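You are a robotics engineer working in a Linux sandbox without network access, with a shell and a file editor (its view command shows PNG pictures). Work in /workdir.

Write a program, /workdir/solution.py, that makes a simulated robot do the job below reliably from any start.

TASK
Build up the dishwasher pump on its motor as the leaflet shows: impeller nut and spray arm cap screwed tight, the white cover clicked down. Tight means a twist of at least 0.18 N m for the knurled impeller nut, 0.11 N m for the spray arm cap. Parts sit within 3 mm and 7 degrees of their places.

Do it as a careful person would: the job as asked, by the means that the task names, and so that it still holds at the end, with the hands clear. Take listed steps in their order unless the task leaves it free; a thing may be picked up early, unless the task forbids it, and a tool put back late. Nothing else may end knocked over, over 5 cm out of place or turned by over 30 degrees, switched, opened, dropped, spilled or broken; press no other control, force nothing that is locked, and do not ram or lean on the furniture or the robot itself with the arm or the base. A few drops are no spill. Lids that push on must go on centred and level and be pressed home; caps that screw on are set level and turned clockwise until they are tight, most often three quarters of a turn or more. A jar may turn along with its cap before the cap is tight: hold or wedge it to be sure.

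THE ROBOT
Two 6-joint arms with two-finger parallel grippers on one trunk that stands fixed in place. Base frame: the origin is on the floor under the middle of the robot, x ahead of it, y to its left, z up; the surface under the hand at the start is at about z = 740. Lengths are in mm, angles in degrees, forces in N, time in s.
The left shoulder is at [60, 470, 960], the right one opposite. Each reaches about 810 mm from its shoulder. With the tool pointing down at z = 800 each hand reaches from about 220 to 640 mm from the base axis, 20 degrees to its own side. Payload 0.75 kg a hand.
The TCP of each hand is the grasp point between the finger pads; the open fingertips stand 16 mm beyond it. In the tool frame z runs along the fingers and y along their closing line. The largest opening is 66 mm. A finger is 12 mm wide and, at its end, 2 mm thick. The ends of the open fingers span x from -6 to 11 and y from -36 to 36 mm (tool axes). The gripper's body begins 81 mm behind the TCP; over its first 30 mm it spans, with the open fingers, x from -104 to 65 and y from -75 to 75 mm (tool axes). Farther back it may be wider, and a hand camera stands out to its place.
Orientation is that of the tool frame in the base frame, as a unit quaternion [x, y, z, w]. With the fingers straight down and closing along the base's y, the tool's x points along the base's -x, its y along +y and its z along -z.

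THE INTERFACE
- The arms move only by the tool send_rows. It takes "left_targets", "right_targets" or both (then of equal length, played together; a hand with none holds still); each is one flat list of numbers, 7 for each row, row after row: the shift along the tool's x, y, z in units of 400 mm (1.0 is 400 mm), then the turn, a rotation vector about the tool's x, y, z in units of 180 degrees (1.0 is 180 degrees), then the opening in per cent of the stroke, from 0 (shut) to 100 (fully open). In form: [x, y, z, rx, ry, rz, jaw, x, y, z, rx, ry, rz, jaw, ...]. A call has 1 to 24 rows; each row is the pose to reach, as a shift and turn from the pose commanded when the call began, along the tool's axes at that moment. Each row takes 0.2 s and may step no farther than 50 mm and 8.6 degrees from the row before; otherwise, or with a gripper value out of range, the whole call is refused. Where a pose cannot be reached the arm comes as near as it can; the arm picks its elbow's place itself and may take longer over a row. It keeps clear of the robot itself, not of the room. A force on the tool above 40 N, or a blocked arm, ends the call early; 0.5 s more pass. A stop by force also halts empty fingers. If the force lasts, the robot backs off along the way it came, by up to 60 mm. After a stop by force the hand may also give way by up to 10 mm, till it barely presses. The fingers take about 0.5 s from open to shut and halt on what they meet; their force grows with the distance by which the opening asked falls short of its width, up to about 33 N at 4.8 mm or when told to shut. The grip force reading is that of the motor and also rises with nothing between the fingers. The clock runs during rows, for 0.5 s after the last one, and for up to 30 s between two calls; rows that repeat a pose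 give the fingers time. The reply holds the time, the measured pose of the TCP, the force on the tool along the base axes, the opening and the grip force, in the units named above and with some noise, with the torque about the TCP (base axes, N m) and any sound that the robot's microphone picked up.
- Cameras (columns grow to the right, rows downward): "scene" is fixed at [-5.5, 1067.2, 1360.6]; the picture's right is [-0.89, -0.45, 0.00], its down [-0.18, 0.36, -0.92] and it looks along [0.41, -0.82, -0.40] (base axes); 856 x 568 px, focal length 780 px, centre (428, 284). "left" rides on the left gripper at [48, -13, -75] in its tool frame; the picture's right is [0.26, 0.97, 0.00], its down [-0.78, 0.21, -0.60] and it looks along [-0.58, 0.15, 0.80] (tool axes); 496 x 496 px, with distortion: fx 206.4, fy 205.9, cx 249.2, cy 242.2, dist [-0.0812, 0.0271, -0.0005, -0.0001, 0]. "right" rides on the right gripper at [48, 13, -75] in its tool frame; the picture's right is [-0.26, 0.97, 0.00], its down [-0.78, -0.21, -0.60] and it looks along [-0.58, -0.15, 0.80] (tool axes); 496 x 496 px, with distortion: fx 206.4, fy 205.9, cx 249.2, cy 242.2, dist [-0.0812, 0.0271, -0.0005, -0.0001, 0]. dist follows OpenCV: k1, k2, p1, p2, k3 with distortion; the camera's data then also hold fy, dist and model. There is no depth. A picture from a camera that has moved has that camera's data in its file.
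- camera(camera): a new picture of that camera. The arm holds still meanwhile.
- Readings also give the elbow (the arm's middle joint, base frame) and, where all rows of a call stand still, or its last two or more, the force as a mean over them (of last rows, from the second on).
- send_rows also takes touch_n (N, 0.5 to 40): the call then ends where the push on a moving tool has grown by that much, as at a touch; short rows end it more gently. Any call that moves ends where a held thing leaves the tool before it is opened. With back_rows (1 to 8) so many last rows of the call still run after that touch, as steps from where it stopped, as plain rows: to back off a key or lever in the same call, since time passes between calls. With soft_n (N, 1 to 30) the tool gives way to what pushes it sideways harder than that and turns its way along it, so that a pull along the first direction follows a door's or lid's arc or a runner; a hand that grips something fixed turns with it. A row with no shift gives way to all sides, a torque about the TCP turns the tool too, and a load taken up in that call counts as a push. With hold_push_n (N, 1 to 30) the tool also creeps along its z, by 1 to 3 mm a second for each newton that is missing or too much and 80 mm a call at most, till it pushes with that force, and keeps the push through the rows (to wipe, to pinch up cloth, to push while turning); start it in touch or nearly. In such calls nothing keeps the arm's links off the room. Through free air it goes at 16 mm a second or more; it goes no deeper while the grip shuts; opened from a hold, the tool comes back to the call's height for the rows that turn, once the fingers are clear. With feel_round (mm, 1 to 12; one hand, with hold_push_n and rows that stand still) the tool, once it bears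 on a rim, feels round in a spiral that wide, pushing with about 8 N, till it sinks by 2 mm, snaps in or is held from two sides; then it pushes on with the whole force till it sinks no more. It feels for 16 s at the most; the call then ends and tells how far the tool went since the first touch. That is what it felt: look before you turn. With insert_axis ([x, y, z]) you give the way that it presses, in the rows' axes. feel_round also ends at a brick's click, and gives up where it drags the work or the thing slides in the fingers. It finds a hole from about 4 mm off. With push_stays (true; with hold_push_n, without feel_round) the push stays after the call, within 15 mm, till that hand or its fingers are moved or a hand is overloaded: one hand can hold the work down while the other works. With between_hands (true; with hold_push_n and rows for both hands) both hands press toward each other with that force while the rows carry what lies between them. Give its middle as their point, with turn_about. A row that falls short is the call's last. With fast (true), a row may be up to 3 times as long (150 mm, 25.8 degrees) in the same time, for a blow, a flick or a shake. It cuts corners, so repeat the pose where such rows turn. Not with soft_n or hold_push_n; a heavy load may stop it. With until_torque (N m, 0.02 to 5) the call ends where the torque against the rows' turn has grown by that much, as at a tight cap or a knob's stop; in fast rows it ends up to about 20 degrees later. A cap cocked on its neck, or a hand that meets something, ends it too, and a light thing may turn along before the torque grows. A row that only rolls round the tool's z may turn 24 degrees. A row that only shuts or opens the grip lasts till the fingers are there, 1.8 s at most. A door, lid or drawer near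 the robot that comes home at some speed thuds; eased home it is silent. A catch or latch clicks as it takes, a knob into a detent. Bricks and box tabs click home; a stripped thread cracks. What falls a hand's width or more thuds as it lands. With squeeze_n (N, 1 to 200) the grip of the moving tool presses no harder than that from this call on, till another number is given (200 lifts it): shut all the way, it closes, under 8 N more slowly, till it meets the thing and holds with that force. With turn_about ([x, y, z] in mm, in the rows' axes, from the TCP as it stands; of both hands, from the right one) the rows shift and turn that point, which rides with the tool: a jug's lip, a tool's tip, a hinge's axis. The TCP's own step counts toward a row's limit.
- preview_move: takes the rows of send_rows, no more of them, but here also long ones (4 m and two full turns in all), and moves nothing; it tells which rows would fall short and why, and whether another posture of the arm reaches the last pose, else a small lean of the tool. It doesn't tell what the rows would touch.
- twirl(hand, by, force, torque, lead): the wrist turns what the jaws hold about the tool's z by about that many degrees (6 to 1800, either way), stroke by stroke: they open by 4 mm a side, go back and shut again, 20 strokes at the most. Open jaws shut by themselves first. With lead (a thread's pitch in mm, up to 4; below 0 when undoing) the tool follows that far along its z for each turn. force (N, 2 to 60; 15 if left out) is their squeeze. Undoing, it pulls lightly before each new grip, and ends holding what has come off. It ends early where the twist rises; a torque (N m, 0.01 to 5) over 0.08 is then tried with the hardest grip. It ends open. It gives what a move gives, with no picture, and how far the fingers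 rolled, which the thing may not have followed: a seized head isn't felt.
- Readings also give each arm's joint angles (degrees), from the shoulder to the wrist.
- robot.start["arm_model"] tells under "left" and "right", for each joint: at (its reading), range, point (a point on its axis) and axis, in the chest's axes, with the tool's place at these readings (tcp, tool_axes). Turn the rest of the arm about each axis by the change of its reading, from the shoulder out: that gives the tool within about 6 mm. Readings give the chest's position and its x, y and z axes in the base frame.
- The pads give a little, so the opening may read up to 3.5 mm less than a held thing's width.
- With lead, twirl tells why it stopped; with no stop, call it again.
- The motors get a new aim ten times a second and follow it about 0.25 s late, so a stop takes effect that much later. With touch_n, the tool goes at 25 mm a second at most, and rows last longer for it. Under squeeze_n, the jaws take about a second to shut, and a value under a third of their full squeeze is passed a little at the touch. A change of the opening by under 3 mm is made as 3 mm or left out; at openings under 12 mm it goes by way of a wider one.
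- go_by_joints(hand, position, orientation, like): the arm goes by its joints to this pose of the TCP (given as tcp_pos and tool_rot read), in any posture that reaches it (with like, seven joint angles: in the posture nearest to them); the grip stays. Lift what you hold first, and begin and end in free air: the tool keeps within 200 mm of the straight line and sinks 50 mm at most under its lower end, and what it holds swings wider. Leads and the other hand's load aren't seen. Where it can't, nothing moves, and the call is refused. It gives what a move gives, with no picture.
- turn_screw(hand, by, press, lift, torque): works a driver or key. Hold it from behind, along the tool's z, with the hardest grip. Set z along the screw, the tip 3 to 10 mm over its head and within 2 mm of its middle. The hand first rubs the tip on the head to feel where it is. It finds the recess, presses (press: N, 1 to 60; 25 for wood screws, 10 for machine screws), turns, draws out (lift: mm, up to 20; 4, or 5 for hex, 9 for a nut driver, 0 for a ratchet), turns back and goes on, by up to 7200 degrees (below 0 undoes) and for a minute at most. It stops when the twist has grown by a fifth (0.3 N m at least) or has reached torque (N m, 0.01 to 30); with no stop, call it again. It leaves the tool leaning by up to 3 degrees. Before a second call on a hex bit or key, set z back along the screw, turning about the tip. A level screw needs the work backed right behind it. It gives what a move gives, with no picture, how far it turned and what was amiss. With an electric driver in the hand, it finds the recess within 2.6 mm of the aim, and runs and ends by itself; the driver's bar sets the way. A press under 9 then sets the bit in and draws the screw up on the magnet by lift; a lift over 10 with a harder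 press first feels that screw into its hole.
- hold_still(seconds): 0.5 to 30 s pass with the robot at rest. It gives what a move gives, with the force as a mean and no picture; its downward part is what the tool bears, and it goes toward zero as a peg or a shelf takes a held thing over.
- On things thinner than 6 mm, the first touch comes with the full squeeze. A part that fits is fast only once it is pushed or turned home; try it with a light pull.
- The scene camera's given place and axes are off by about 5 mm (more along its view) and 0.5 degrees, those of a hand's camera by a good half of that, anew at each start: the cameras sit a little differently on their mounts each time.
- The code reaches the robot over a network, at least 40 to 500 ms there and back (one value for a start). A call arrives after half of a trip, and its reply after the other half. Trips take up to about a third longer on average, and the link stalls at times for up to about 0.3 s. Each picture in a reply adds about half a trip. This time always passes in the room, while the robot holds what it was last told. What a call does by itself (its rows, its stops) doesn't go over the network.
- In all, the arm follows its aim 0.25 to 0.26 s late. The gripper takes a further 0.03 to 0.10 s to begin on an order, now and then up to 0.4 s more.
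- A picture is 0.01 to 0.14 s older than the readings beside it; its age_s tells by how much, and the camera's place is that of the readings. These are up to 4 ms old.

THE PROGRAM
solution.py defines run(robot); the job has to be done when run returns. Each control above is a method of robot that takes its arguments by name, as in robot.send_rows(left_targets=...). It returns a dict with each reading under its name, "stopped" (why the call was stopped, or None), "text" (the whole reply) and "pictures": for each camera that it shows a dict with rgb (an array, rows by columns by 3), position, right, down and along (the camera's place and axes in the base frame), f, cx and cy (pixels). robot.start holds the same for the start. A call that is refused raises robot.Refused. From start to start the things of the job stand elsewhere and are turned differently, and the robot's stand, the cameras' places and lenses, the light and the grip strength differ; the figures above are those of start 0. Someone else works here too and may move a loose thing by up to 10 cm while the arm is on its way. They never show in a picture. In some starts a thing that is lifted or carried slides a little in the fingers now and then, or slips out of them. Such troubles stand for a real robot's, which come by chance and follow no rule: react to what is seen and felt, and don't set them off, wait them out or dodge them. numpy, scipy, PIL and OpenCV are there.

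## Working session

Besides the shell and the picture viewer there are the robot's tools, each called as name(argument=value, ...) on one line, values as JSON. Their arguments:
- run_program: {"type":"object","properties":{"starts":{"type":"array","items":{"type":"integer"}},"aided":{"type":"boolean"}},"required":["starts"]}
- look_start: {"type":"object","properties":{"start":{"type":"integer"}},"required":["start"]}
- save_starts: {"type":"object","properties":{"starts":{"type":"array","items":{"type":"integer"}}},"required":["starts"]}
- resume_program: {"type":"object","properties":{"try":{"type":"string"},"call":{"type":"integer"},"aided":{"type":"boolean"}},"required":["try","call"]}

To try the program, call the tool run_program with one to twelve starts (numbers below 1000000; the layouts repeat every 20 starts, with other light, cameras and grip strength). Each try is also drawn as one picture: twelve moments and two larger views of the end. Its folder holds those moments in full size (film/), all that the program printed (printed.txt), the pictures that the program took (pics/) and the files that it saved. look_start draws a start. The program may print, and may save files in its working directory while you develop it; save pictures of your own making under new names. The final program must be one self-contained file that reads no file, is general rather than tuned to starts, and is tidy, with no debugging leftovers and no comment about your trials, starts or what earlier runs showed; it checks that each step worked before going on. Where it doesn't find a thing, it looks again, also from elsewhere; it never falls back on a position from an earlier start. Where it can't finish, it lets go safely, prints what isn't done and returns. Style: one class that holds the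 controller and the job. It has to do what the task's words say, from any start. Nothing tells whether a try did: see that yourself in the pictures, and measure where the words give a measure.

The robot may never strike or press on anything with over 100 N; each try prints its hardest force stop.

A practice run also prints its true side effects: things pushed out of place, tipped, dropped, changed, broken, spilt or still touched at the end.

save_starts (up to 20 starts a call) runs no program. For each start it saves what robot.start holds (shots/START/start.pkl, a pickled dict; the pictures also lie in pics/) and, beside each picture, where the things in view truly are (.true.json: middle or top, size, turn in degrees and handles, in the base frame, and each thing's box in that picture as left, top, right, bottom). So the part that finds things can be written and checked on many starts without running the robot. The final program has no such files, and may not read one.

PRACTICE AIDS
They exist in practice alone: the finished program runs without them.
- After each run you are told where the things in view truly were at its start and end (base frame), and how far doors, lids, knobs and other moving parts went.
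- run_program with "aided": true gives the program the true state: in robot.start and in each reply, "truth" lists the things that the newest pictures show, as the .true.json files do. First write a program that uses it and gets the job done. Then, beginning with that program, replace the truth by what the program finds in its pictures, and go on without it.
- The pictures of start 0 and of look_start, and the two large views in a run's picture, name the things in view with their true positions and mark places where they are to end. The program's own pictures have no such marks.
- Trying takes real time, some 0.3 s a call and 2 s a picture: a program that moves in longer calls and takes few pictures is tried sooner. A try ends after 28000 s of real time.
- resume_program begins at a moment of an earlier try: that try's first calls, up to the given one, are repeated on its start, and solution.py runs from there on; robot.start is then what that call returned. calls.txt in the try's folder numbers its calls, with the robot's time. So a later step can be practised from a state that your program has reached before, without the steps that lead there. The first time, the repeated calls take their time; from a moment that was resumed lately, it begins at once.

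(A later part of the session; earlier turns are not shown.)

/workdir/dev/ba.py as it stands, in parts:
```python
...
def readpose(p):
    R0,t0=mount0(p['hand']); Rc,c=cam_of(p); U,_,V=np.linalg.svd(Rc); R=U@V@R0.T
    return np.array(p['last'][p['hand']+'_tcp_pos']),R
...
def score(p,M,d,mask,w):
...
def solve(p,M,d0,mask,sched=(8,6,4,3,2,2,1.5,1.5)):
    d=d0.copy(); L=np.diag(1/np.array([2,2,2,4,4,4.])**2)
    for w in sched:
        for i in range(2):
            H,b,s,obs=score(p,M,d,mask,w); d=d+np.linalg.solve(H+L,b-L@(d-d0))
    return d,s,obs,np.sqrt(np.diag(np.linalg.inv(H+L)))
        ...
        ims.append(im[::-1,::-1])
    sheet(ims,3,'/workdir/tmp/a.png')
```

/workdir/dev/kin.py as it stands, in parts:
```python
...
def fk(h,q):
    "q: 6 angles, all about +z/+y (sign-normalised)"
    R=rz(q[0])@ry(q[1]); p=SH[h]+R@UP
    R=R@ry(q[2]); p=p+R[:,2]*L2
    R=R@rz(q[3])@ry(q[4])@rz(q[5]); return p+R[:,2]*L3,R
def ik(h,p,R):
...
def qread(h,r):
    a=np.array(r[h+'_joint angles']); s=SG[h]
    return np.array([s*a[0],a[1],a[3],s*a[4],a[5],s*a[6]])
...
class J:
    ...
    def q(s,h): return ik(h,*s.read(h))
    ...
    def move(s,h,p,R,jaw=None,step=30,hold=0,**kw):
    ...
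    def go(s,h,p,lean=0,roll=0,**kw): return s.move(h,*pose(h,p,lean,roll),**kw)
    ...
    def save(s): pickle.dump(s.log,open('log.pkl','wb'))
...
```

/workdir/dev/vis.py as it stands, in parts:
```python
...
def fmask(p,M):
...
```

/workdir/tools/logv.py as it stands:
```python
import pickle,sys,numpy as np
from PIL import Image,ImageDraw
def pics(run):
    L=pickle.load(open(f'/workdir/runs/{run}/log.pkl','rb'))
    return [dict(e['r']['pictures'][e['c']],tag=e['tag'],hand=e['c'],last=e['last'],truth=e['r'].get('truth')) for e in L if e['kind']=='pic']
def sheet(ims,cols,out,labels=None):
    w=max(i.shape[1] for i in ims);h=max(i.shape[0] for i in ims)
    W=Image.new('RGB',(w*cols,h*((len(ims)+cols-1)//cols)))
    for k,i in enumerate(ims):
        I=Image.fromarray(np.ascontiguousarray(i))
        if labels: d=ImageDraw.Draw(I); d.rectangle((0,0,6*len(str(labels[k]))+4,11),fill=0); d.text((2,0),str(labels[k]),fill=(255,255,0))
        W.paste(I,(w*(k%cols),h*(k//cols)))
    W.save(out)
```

```bash
cd /workdir; cat > dev/kfit.py <<'E'
import sys; sys.path.insert(0,'/workdir/tools'); sys.path.insert(0,'/workdir/dev')
from ba import *
NAMES='o1 o2 o3 o4 o5 o6 s2 s3 s4 s5 bx by bz rx ry tx ty tz ex ey e3x e3z'.split()
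def basis(h,p,R,q=None):
    "6 x n : twist in tool frame (deg, mm) per parameter"
    if q is None: q=ik(h,p,R)
    A=[];Pn=[]; M=rz(q[0]); x=SH[h].copy(); A.append(M[:,2]);Pn.append(x); A.append(M[:,1]);Pn.append(x)
    M=M@ry(q[1]); M2=M; e=x+M@UP; A.append(M[:,1]);Pn.append(e); M=M@ry(q[2]); w=e+M[:,2]*L2
    A.append(M[:,2]);Pn.append(w); M=M@rz(q[3]); A.append(M[:,1]);Pn.append(w); M=M@ry(q[4]); A.append(M[:,2]);Pn.append(w)
    def tw(a,o): return np.r_[R.T@a,R.T@np.cross(a,p-o)*np.pi/180]
    B=[tw(a,o) for a,o in zip(A,Pn)]
    ms=[((x+e)/2,.8),((e+w)/2,.8),(w+R[:,2]*80,.7)]
    def tq(j,k): return sum(m*np.cross(c-Pn[j],[0,0,-9.81])@A[j] for c,m in ms[k:])/1000
    B+=[B[1]*tq(1,0)/6,B[2]*tq(2,1)/3,B[3]*tq(3,2)/.5,B[4]*tq(4,2)/.5]
    B+=[np.r_[0,0,0,R[i]] for i in range(3)]+[tw(np.eye(3)[i],x) for i in range(2)]
    B+=[np.eye(6)[3+i] for i in range(3)]+[np.eye(6)[i] for i in range(2)]
    B+=[tw(M2[:,0],e),tw(M2[:,2],e)]
    return np.array(B).T
if __name__=='__main__':
  out=pickle.load(open('/workdir/tmp/ba.pkl','rb')); P=pics('006_start8')
  for h in ('left','right'):
   O=[o for o in out if o['h']==h]
   for o in O:
    p=P[o['i']]; o['mask']=fmask(p,o['M']); o['H']=score(p,o['M'],o['d'],o['mask'],1.5)[0]*.3; o['B']=basis(h,*readpose(p))
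   for sig in ([2]*6+[1e-3]*16,[2]*6+[1]*4+[1e-3]*12,[2]*6+[1]*4+[3]*3+[1]*2+[1e-3]*7,[2]*6+[1]*4+[3]*3+[1]*2+[2]*3+[.5]*4):
    sig=np.array(sig); th=np.zeros(len(sig)); N=np.diag(np.array([.2,.2,.2,.6,.6,.6])**2)
    for it in range(20):
        H=np.diag(1/sig**2); b=0; E=[]
        for o in O:
            W=np.linalg.inv(np.linalg.inv(o['H']+np.diag(1/np.array([2,2,2,4,4,4.])**2))+N); r=o['d']-o['B']@th; c=r@W@r; E.append(c)
            w=1/(1+c/10) if it else 1; H=H+w*o['B'].T@W@o['B']; b=b+w*o['B'].T@W@o['d']
        th=np.linalg.solve(H,b)
    print(h,'median chi2',np.median(E).round(1),' '.join(f'{n}={v:.1f}' for n,v,s in zip(NAMES,th,sig) if s>.01))
   for o in O:
        p=P[o['i']]; d,s,obs,sd=solve(p,o['M'],o['B']@th,o['mask'],(5,3,2,1.5)); print(o['i'],d-o['B']@th,sd.round(1),round(o['s'],2),round(s,2))
        if s>o['s']-.02: o['d']=d;o['s']=s;o['obs']=obs
  pickle.dump(out,open('/workdir/tmp/ba.pkl','wb'))
E
export OMP_NUM_THREADS=1 OPENBLAS_NUM_THREADS=1; python dev/kfit.py >/dev/null; python dev/kfit.py
```

```text
left median chi2 14.7 o1=0.5 o2=-0.5 o3=1.0 o4=-2.3 o5=-1.6 o6=1.1
left median chi2 14.1 o1=0.5 o2=-0.5 o3=0.8 o4=-2.3 o5=-1.6 o6=1.1 s2=-0.1 s3=0.2 s4=0.4 s5=-0.4
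left median chi2 3.1 o1=0.6 o2=0.2 o3=-0.3 o4=-2.1 o5=-1.1 o6=1.2 s2=-0.2 s3=-0.0 s4=0.1 s5=-0.1 bx=-5.0 by=2.7 bz=0.0 rx=-0.2 ry=0.4
left median chi2 3.0 o1=0.6 o2=0.2 o3=-0.3 o4=-2.1 o5=-1.1 o6=1.2 s2=-0.2 s3=-0.0 s4=0.0 s5=0.1 bx=-5.2 by=2.5 bz=0.6 rx=-0.2 ry=0.4 tx=-0.1 ty=-0.4 tz=0.7 ex=0.1 ey=-0.0 e3x=0.1 e3z=0.1
0 [ 0.31 -0.03  0.13 -0.15  0.7   1.3 ] [0.1 0.1 0.1 0.1 0.1 0.2] 0.59 0.59
1 [-0.08 -0.43 -0.06  0.25  0.41  0.58] [0.1 0.1 0.1 0.1 0.1 0.1] 0.57 0.57
2 [ 0.23 -0.07 -0.2  -0.1   0.66 -0.34] [0.1 0.1 0.1 0.1 0.1 0.2] 0.58 0.58
3 [-0.04 -0.06  0.02  0.34 -0.24 -0.34] [0.2 0.1 0.1 0.1 0.2 0.2] 0.56 0.56
4 [ 0.07 -0.09 -0.03 -0.18  0.36  0.75] [0.1 0.1 0.  0.1 0.1 0.1] 0.47 0.47
5 [-0.2   0.01 -0.07 -0.58 -0.24  0.18] [0.1 0.1 0.  0.1 0.1 0.1] 0.47 0.47
6 [ 0.82 -0.72 -0.06 -0.1   1.13  2.07] [0.1 0.1 0.1 0.1 0.1 0.1] 0.5 0.49
7 [ 0.05  0.13 -0.04 -0.48  0.43  0.35] [0.1 0.2 0.1 0.3 0.2 0.2] 0.58 0.52
8 [-0.07  0.11  0.07 -0.08  0.09  0.35] [0.1 0.  0.1 0.1 0.1 0.1] 0.63 0.63
9 [-0.09  0.11  0.14 -0.11 -0.2  -0.49] [0.1 0.  0.1 0.1 0.1 0.1] 0.65 0.65
10 [-0.35 -0.07  0.25 -0.07 -1.28 -0.05] [0.1 0.  0.1 0.1 0.1 0.1] 0.51 0.51
11 [-0.2   0.19 -0.08 -0.33  0.12 -0.73] [0.1 0.1 0.1 0.1 0.2 0.2] 0.68 0.68
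12 [ 0.76 -0.19  0.1   0.07  0.73  0.92] [0.2 0.2 0.1 0.1 0.1 0.2] 0.52 0.52
13 [ 0.19  0.89 -0.33 -1.    0.42  0.8 ] [0.1 0.2 0.1 0.2 0.1 0.2] 0.56 0.55
14 [-0.01  0.57 -0.06  0.42  0.13 -0.33] [0.1 0.2 0.1 0.1 0.1 0.2] 0.52 0.52
15 [ 0.14 -0.23 -0.01  0.46  0.64  0.04] [0.1 0.1 0.  0.1 0.1 0.1] 0.47 0.47
16 [-0.37 -0.08 -0.47  0.64 -0.09  0.66] [0.1 0.1 0.1 0.1 0.1 0.1] 0.66 0.65
17 [-0.15  0.24 -0.05 -0.69  0.19 -0.33] [0.3 0.2 0.2 0.2 0.3 0.2] 0.69 0.69
18 [-0.    0.39 -0.06 -0.13  0.05 -0.46] [0.3 0.2 0.2 0.1 0.2 0.2] 0.58 0.57
19 [-0.11 -0.09 -0.26  0.61 -0.56 -0.12] [0.1 0.1 0.  0.1 0.2 0.2] 0.57 0.57
20 [ 0.84 -1.37 -0.03  1.07  0.59 -0.03] [0.5 0.5 0.1 0.2 0.2 0.2] 0.77 0.77
21 [ 0.33  0.38  0.02  0.3   0.3  -1.8 ] [1.7 1.6 1.8 0.6 1.6 1.2] 0.92 0.92
22 [-0.1  -0.11  0.04  0.89 -0.04 -1.85] [1.2 0.9 1.8 0.1 0.9 0.4] 0.7 0.7
23 [-0.01 -0.59  0.02  0.98 -0.39 -0.37] [0.3 0.5 0.2 0.6 0.4 0.5] 0.62 0.62
24 [-0.15 -0.11  0.12  0.36 -0.49  1.21] [0.1 0.2 0.1 0.2 0.1 0.1] 0.65 0.66
25 [ 0.04 -0.32  0.04  0.96 -0.29 -0.16] [0.2 0.3 0.1 0.6 0.3 0.4] 0.62 0.62
26 [-0.06  0.18  0.26  0.19 -0.27 -0.73] [0.1 0.1 0.  0.1 0.2 0.1] 0.65 0.64
27 [ 0.06  0.02  0.04 -0.97 -0.09  0.26] [0.1 0.1 0.1 0.3 0.3 0.2] 0.66 0.66
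28 [-0.21 -0.24  0.07  0.66 -0.98 -0.43] [0.6 0.2 1.9 0.5 0.5 0.2] 0.62 0.62
29 [-0.19  0.42  0.23 -0.96 -0.9   1.33] [0.1 0.2 0.1 0.3 0.4 0.4] 0.64 0.64
30 [-0.21 -0.2   0.08 -0.01 -0.77 -0.13] [0.6 0.2 1.9 0.3 0.3 0.1] 0.56 0.56
31 [-0.12  0.41  0.16 -1.11 -0.57  0.52] [0.1 0.1 0.1 0.1 0.2 0.3] 0.56 0.56
32 [ 0.01  0.08  0.02 -0.35 -0.18 -0.5 ] [0.7 0.1 1.8 0.2 1.1 0.1] 0.51 0.51
33 [-0.2  -0.04  0.31 -0.39 -0.61  0.11] [0.1 0.1 0.1 0.1 0.1 0.1] 0.41 0.41
34 [ 0.2  -0.23  0.02  0.36  0.44 -0.84] [0.1 0.1 0.1 0.2 0.2 0.2] 0.56 0.56
35 [ 0.22  0.07 -0.05  0.15  0.11 -0.39] [0.1 0.1 0.1 0.2 0.2 0.2] 0.54 0.54
right median chi2 16.0 o1=-1.3 o2=-0.4 o3=0.3 o4=4.4 o5=-0.4 o6=1.1
right median chi2 15.3 o1=-1.3 o2=-0.4 o3=0.1 o4=4.4 o5=-0.5 o6=1.1 s2=-0.0 s3=0.4 s4=0.2 s5=-0.0
right median chi2 7.9 o1=-1.1 o2=-0.8 o3=-0.3 o4=4.0 o5=-0.4 o6=1.6 s2=0.1 s3=0.2 s4=-0.0 s5=0.0 bx=-0.4 by=-3.2 bz=1.7 rx=-0.2 ry=0.9
right median chi2 6.2 o1=-1.1 o2=-1.0 o3=-0.2 o4=4.2 o5=-0.4 o6=1.3 s2=0.3 s3=0.0 s4=0.0 s5=0.2 bx=0.1 by=-4.5 bz=2.1 rx=-0.1 ry=1.0 tx=-0.4 ty=0.6 tz=0.7 ex=0.4 ey=-0.1 e3x=0.2 e3z=-0.1
36 [ 0.46 -0.65 -0.14  1.61  1.73 -1.49] [0.6 0.2 1.9 0.5 0.6 0.2] 0.63 0.63
37 [ 0.52 -0.58 -0.26  0.75  1.06 -0.22] [0.1 0.1 0.1 0.3 0.3 0.1] 0.59 0.59
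38 [ 0.45 -0.24 -0.22  0.66  0.32 -0.91] [0.7 0.1 1.8 0.2 1.  0.2] 0.48 0.48
39 [-0.61 -0.69 -0.17  2.33 -1.36 -1.09] [0.1 0.1 0.1 0.3 0.3 0.2] 0.48 0.49
40 [-0.56  0.52  0.1  -0.91 -0.8   2.34] [0.1 0.1 0.1 0.3 0.2 0.2] 0.68 0.68
41 [-0.49 -0.41  0.08  0.77 -0.7   0.87] [0.1 0.2 0.1 0.2 0.2 0.2] 0.76 0.76
42 [-0.53  1.99  0.2  -2.79 -0.67  2.08] [0.1 0.2 0.1 0.3 0.1 0.2] 0.64 0.65
43 [-0.45  1.09 -0.03 -1.55 -0.45  0.5 ] [0.1 0.1 0.  0.1 0.2 0.2] 0.57 0.57
44 [-0.71 -0.2   0.17  0.41 -0.66  0.25] [0.3 0.2 0.1 0.1 0.1 0.1] 0.54 0.53
45 [ 0.3   0.6   0.07 -1.21  0.11  0.58] [0.2 0.4 0.1 0.2 0.1 0.2] 0.79 0.78
46 [-0.71  2.06 -0.08 -0.79 -0.36  0.11] [0.2 0.3 0.1 0.1 0.1 0.2] 0.62 0.62
47 [ 0.1   0.24  0.17 -0.29  0.35  1.71] [0.1 0.1 0.  0.1 0.1 0.1] 0.55 0.55
48 [ 0.13 -0.01  0.35  0.3   0.06  0.71] [0.1 0.1 0.1 0.1 0.1 0.3] 0.5 0.51
49 [ 0.51 -0.34  0.26 -0.58  0.17  0.8 ] [0.2 0.1 0.  0.2 0.2 0.2] 0.54 0.54
50 [-0.39  0.4   0.47 -0.88 -0.02 -0.72] [0.2 0.1 0.1 0.1 0.1 0.2] 0.5 0.5
51 [ 0.33  0.32 -0.04 -0.28  0.51 -0.45] [0.1 0.1 0.1 0.2 0.3 0.4] 0.48 0.48
52 [ 0.29  0.19 -0.29  0.64  0.11 -1.08] [0.3 0.4 0.1 0.2 0.1 0.2] 0.67 0.68
53 [-0.64 -1.46 -0.06  0.72  0.06 -3.05] [1.2 1.1 1.9 0.7 1.5 0.8] 0.84 0.85
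54 [ 0.08  0.09 -0.19 -0.2   0.13 -0.88] [0.3 0.4 0.2 0.1 0.1 0.2] 0.68 0.68
55 [ 0.37 -0.92 -0.03  1.65  0.36 -1.25] [0.2 0.2 0.1 0.4 0.4 0.3] 0.63 0.64
```

```bash
cd /workdir
python - <<'E'
import pickle,json,glob
for s in (8,):
    seen={}
    for f in glob.glob(f'/workdir/shots/{s}/pics/*.true.json'):
        d=json.load(open(f)); 
        for t in (d if isinstance(d,list) else d.get('things',d)):
            seen[(t['name'],tuple(t['centre']))]=t
    for k,t in seen.items(): print({a:b for a,b in t.items() if a!='box'})
E
cat runs/006_start8/printed.txt | tail -30; ls runs/006_start8
```

```text
{'name': 'dishwasher pump motor', 'centre': [372.0, 11.0, 801.0], 'size': [140.0, 140.0, 123.0], 'yaw': -97.0, 'tilt': 0, 'foot_top_z': [740.0, 863.0]}
{'name': 'shaft seal', 'centre': [321.0, 179.0, 748.0], 'size': [28.0, 28.0, 9.0], 'yaw': -92.0, 'tilt': 0, 'foot_top_z': [744.0, 753.0]}
{'name': 'green drain impeller', 'centre': [391.0, 270.0, 758.0], 'size': [58.0, 58.0, 29.0], 'yaw': -63.0, 'tilt': 0, 'foot_top_z': [744.0, 773.0]}
{'name': 'pump plate', 'centre': [366.0, 398.0, 750.0], 'size': [92.0, 92.0, 13.0], 'yaw': -50.0, 'tilt': 0, 'foot_top_z': [744.0, 757.0]}
{'name': 'brass washer', 'centre': [391.0, 177.0, 748.0], 'size': [22.0, 22.0, 8.0], 'yaw': -92.0, 'tilt': 0, 'foot_top_z': [744.0, 752.0]}
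{'name': 'blue wash impeller', 'centre': [476.0, 205.0, 754.0], 'size': [60.0, 60.0, 20.0], 'yaw': -92.0, 'tilt': 0, 'foot_top_z': [744.0, 764.0]}
{'name': 'mesh filter', 'centre': [510.0, 354.0, 766.0], 'size': [131.0, 131.0, 45.0], 'yaw': -92.0, 'tilt': 0, 'foot_top_z': [744.0, 789.0]}
{'name': 'red bearing ring', 'centre': [373.0, -165.0, 748.0], 'size': [40.0, 40.0, 8.0], 'yaw': -91.0, 'tilt': 0, 'foot_top_z': [744.0, 752.0]}
{'name': 'red bearing ring', 'centre': [322.0, -278.0, 748.0], 'size': [40.0, 40.0, 8.0], 'yaw': 25.0, 'tilt': 0, 'foot_top_z': [744.0, 752.0]}
{'name': 'spray arm', 'centre': [399.0, -351.0, 753.0], 'size': [300.0, 50.0, 18.0], 'yaw': -1.0, 'tilt': 0, 'foot_top_z': [744.0, 762.0]}
{'name': 'knurled impeller nut', 'centre': [556.0, 203.0, 750.0], 'size': [26.0, 26.0, 12.0], 'yaw': -92.0, 'tilt': 0, 'foot_top_z': [744.0, 756.0]}
{'name': 'pump cover', 'centre': [482.0, -208.0, 795.0], 'size': [92.0, 92.0, 102.0], 'yaw': -91.0, 'tilt': 0, 'foot_top_z': [744.0, 846.0]}
{'name': 'spray arm cap', 'centre': [292.0, -204.0, 757.0], 'size': [40.0, 40.0, 27.0], 'yaw': -91.0, 'tilt': 0, 'foot_top_z': [744.0, 771.0]}
{'name': 'spray arm tray', 'centre': [401.0, -266.0, 746.0], 'size': [320.0, 330.0, 12.0], 'yaw': -91.0, 'tilt': 0, 'foot_top_z': [740.0, 752.0]}
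{'name': 'wide pump tray', 'centre': [439.0, 291.0, 746.0], 'size': [320.0, 330.0, 12.0], 'yaw': -92.0, 'tilt': 0, 'foot_top_z': [740.0, 752.0]}
{'name': 'pump leaflet', 'centre': [720.0, -2.0, 873.0], 'size': [420.0, 193.0, 265.0], 'yaw': -90.0, 'tilt': 0, 'foot_top_z': [740.0, 1005.0]}
right settle [372.  11. 933.] err [-0.6 -0.8 -0.5]
right settle [372.  11. 943.] err [-0.3  0.3 -0.4]
right settle [372.  11. 893.] err [-0.9 -0.2  2.2]
right settle [355.67 -14.17 853.  ] err [-0.27  0.67  1.9 ]
right settle [323.02 -64.51 883.  ] err [0.18 0.51 0.1 ]
right settle [323.2 -64.  933. ] err [-0.3 -0.6 -0.1]
right settle [ 482. -208.  916.] err [-1.4  3.3 -1.5]
right settle [ 482. -208.  876.] err [-2.3 -0.3 -5.4]
right settle [ 520.23 -184.26  886.  ] err [ 0.27  0.46 -2.8 ]
right settle [ 465.01 -218.55  836.  ] err [-2.11  0.25  1.6 ]
right settle [ 414.03 -250.2   816.  ] err [-0.03  0.6   4.5 ]
right settle [ 414.  -249.6  916. ] err [1.  1.  2.6]
right settle [ 373. -165.  860.] err [-1.  -3.4  2. ]
right settle [ 373. -165.  772.] err [-2.4 -1.2 -2.7]
right settle [ 405.23 -133.59  782.  ] err [-1.93 -0.71 -0.5 ]
right settle [ 390.91 -147.55  777.  ] err [-0.51  0.65  2.  ]
right settle [ 373. -165.  812.] err [-1.2  1.   1. ]
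right settle [ 371.8 -164.   860. ] err [-0.3 -0.5  2.7]
right settle [ 292. -204.  860.] err [0.1 0.3 5.5]
right settle [ 292. -204.  791.] err [ 0.  -0.2 -1.1]
right settle [ 321.58 -170.09  801.  ] err [ 0.32 -0.61  1.3 ]
right settle [ 308.43 -185.16  796.  ] err [0.47 0.86 4.8 ]
right settle [ 292. -204.  831.] err [-0.9  0.9  2.5]
right settle [ 291.1 -203.1  860. ] err [0.1 0.6 4. ]
right settle [ 399. -351.  860.] err [-3.7  2.9  0.8]
right settle [ 399. -351.  782.] err [-2.3  0.8 -2. ]
right settle [ 441.46 -336.1   792.  ] err [-2.66  0.5   1.2 ]
right settle [ 422.59 -342.72  787.  ] err [-1.49  1.52  3.1 ]
right settle [ 399. -351.  822.] err [1.9 2.4 7.6]
right settle [ 400.9 -348.6  860. ] err [-0.3  0.9  2. ]
calls.txt
film
film.png
log.pkl
pics
printed.txt
solution.py
```

```bash
cd /workdir; cat > solution.py <<'E'
import sys; sys.path.insert(0,'/workdir/dev')
from kin import *
def run(robot):
    j=J(robot); j.verbose=False; rng=np.random.default_rng(1); D=[]
    j.go('right',[300,-420,1000],20)
    h='left'
    for base,lean in (([400,100,900],0),([330,300,830],0),([600,200,830],25)):
        j.go(h,base,lean); q0=ik(h,*j.cmd[h])
        for k in range(6):
            for a in (1,1,1,1,1,1,0,0,-1,-1,-1,-1,-1,-1,-1,-1,0,1,1):
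                if k in(3,5) and a==0: continue
                q0=q0+np.eye(6)[k]*a*(.6 if k==1 else .25)
                r=j.move(h,*fk(h,q0),hold=1); D.append((k,q0.copy(),j.q(h),qread(h,r),r['clock'],r[h+'_contact_force'],r[h+'_wrist_torque']))
    pickle.dump(D,open('d.pkl','wb'))
E
```

```text
(no output)
```

run_program(starts=[8], aided=true)

```text
start 8: the program ran to its end; ended at 364 s after 328 calls; force stops 0; side effects: none; picture: runs/008_start8/film.png
truly, at the start (base frame, mm): dishwasher pump motor middle [372.0, 11.0, 801.0], turned -97.0 degrees; shaft seal middle [321.0, 179.0, 748.0], turned -92.0 degrees; green drain impeller middle [391.0, 270.0, 758.0], turned -63.0 degrees; pump plate middle [366.0, 398.0, 750.0], turned -50.0 degrees; brass washer middle [391.0, 177.0, 748.0], turned -92.0 degrees; blue wash impeller middle [476.0, 205.0, 754.0], turned -92.0 degrees; mesh filter middle [510.0, 354.0, 766.0], turned -92.0 degrees; red bearing ring middle [373.0, -165.0, 748.0], turned -91.0 degrees; red bearing ring middle [322.0, -278.0, 748.0], turned 25.0 degrees; spray arm middle [399.0, -351.0, 753.0], turned -1.0 degrees; knurled impeller nut middle [556.0, 203.0, 750.0], turned -92.0 degrees; pump cover middle [482.0, -208.0, 795.0], turned -91.0 degrees; spray arm cap middle [292.0, -204.0, 757.0], turned -91.0 degrees; spray arm tray middle [401.0, -266.0, 746.0], turned -91.0 degrees; wide pump tray middle [439.0, 291.0, 746.0], turned -92.0 degrees; pump leaflet middle [720.0, -2.0, 873.0], turned -90.0 degrees
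truly, at the end (base frame, mm): dishwasher pump motor middle [372.0, 11.0, 801.0], turned -97.0 degrees; shaft seal middle [321.0, 179.0, 748.0], turned -92.0 degrees; green drain impeller middle [391.0, 270.0, 758.0], turned -63.0 degrees; pump plate middle [366.0, 398.0, 750.0], turned -50.0 degrees; brass washer middle [391.0, 177.0, 748.0], turned -92.0 degrees; blue wash impeller middle [476.0, 205.0, 754.0], turned -92.0 degrees; mesh filter middle [510.0, 354.0, 766.0], turned -92.0 degrees; red bearing ring middle [373.0, -165.0, 748.0], turned -91.0 degrees; red bearing ring middle [322.0, -278.0, 748.0], turned 25.0 degrees; spray arm middle [399.0, -351.0, 753.0], turned -1.0 degrees; knurled impeller nut middle [556.0, 203.0, 750.0], turned -92.0 degrees; pump cover middle [482.0, -208.0, 795.0], turned -91.0 degrees; spray arm cap middle [292.0, -204.0, 757.0], turned -91.0 degrees; wide pump tray middle [439.0, 291.0, 746.0], turned -92.0 degrees; pump leaflet middle [720.0, -2.0, 873.0], turned -90.0 degrees; spray arm tray middle [401.0, -266.0, 746.0], turned -91.0 degrees
```

```bash
cd /workdir; python -c "import matplotlib; print(matplotlib.__version__)"; cat > tools/plot.py <<'E'
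import numpy as np
from PIL import Image,ImageDraw
COL=[(220,0,0),(0,150,0),(0,0,230),(200,140,0),(170,0,170),(0,160,160),(0,0,0),(120,120,120)]
def plots(panels,out,cols=1,w=1400,h=160):
    "panels: list of (title,[ (x,y) or y ...])"
    W=Image.new('RGB',(w*cols,h*((len(panels)+cols-1)//cols)),'white'); d=ImageDraw.Draw(W)
    for k,(t,S) in enumerate(panels):
        S=[(np.asarray(s[0],float),np.asarray(s[1],float)) if isinstance(s,tuple) else (np.arange(len(s)),np.asarray(s,float)) for s in S]
        X=np.concatenate([s[0] for s in S]);Y=np.concatenate([s[1] for s in S]); x0,x1,y0,y1=X.min(),X.max()+1e-9,Y.min(),Y.max()+1e-9
        ox,oy=w*(k%cols),h*(k//cols); d.rectangle((ox+40,oy+12,ox+w-5,oy+h-14),outline=(180,180,180)); d.text((ox+45,oy),t,fill=0)
        f=lambda x,y:(ox+40+(x-x0)/(x1-x0)*(w-45),oy+h-14-(y-y0)/(y1-y0)*(h-26))
        for y in np.linspace(y0,y1,5): d.text((ox+1,f(x0,y)[1]-5),f'{y:.2f}',fill=0); d.line([f(x0,y),f(x1,y)],fill=(230,230,230))
        for x in np.linspace(x0,x1,5): d.text((f(x,y0)[0]-15,oy+h-13),f'{x:.1f}',fill=0)
        for i,(x,y) in enumerate(S):
            P=[f(a,b) for a,b in zip(x,y)]; d.line(P,fill=COL[i%8])
            for a,b in P: d.ellipse((a-1.5,b-1.5,a+1.5,b+1.5),fill=COL[i%8])
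    W.save(out)
E
python - <<'E'
import sys; sys.path.insert(0,'/workdir/tools')
from plot import *; import pickle
D=pickle.load(open('/workdir/runs/008_start8/d.pkl','rb'))
C=np.array([d[1] for d in D]);Q=np.array([d[2] for d in D]); n=len(D)//3
ref=np.repeat(C[::n],n,0)[:len(D)]
plots([(f'q{k+1}',[(C-ref)[:,k],(Q-ref)[:,k]]) for k in range(6)],'/workdir/tmp/a.png',1,1600,190)
E
```

```text
Traceback (most recent call last):
  File "<string>", line 1, in <module>
    import matplotlib; print(matplotlib.__version__)
    ^^^^^^^^^^^^^^^^^
ModuleNotFoundError: No module named 'matplotlib'
```

View /workdir/tmp/a.png

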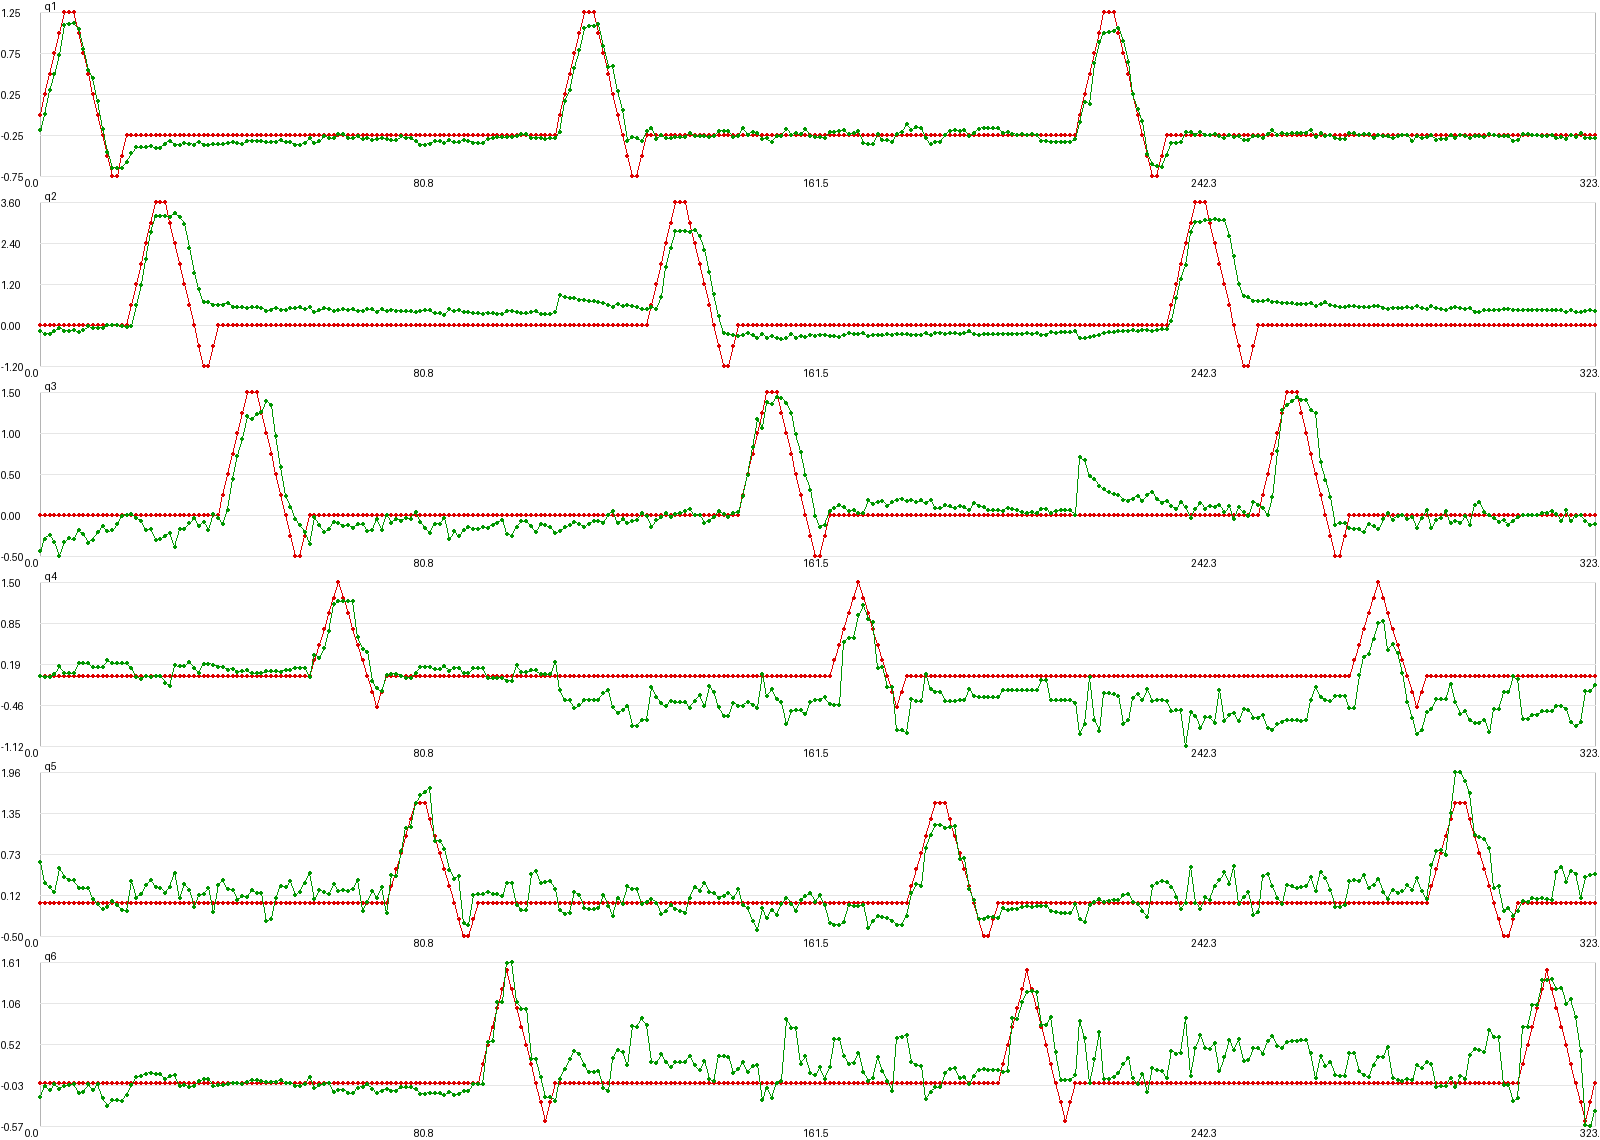

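```bash
cd /workdir; python - <<'E'
import sys; sys.path.insert(0,'/workdir/tools');sys.path.insert(0,'/workdir/dev')
from plot import *; from kin import *
D=pickle.load(open('/workdir/runs/008_start8/d.pkl','rb'))
C=np.array([d[1] for d in D]);Q=np.array([d[2] for d in D]);Qr=np.array([d[3] for d in D]); n=len(D)//3
E=np.array([rz(-c[0])@(fk('left',q)[0]-fk('left',c)[0]) for c,q in zip(C,Q)])
F=np.array([rz(-d[1][0])@d[5] for d in D])
plots([(f'q{k+1}',[(Q-C)[:,k],(Qr-C)[:,k]]) for k in (2,3,4,5)]+[('xyz'[k],[np.clip(E[:,k],-5,5)]) for k in range(3)]+[('F',list(F.T))],'/workdir/tmp/a.png',1,1600,150)
E
```

```text
(no output)
```

View /workdir/tmp/a.png

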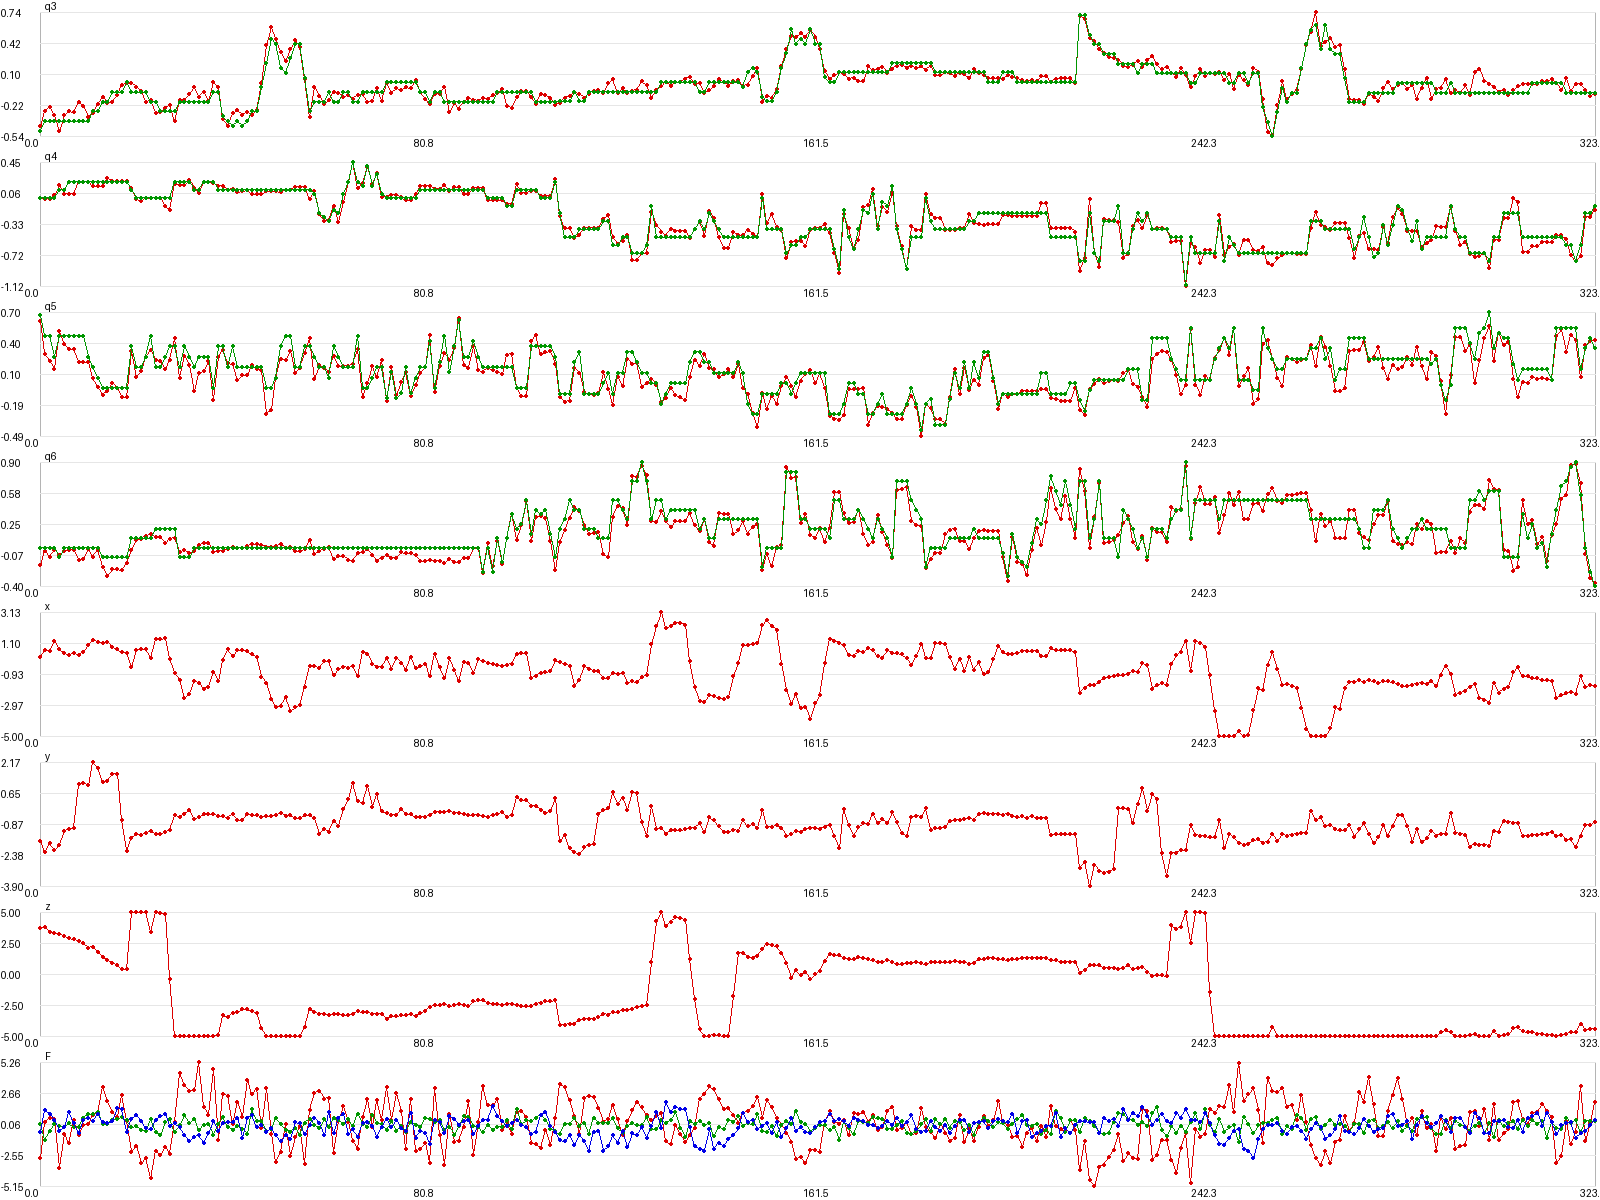

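```bash
cd /workdir; python - <<'E'
import sys; sys.path.insert(0,'/workdir/tools');sys.path.insert(0,'/workdir/dev')
from logv import *; import cv2
P=pics('006_start8')
ims=[]
for k in (5,6,13,14,17,18,21,22,33,34,42,46):
    im=P[k]['rgb'][::-1,::-1]; c=im[264-110:264+90,246-100:246+100]; c=cv2.resize(c,(400,400),interpolation=cv2.INTER_CUBIC); ims.append(((c/255.)**.75*255).astype('uint8'))
sheet(ims,4,'/workdir/tmp/a.png')
E
```

```text
(no output)
```

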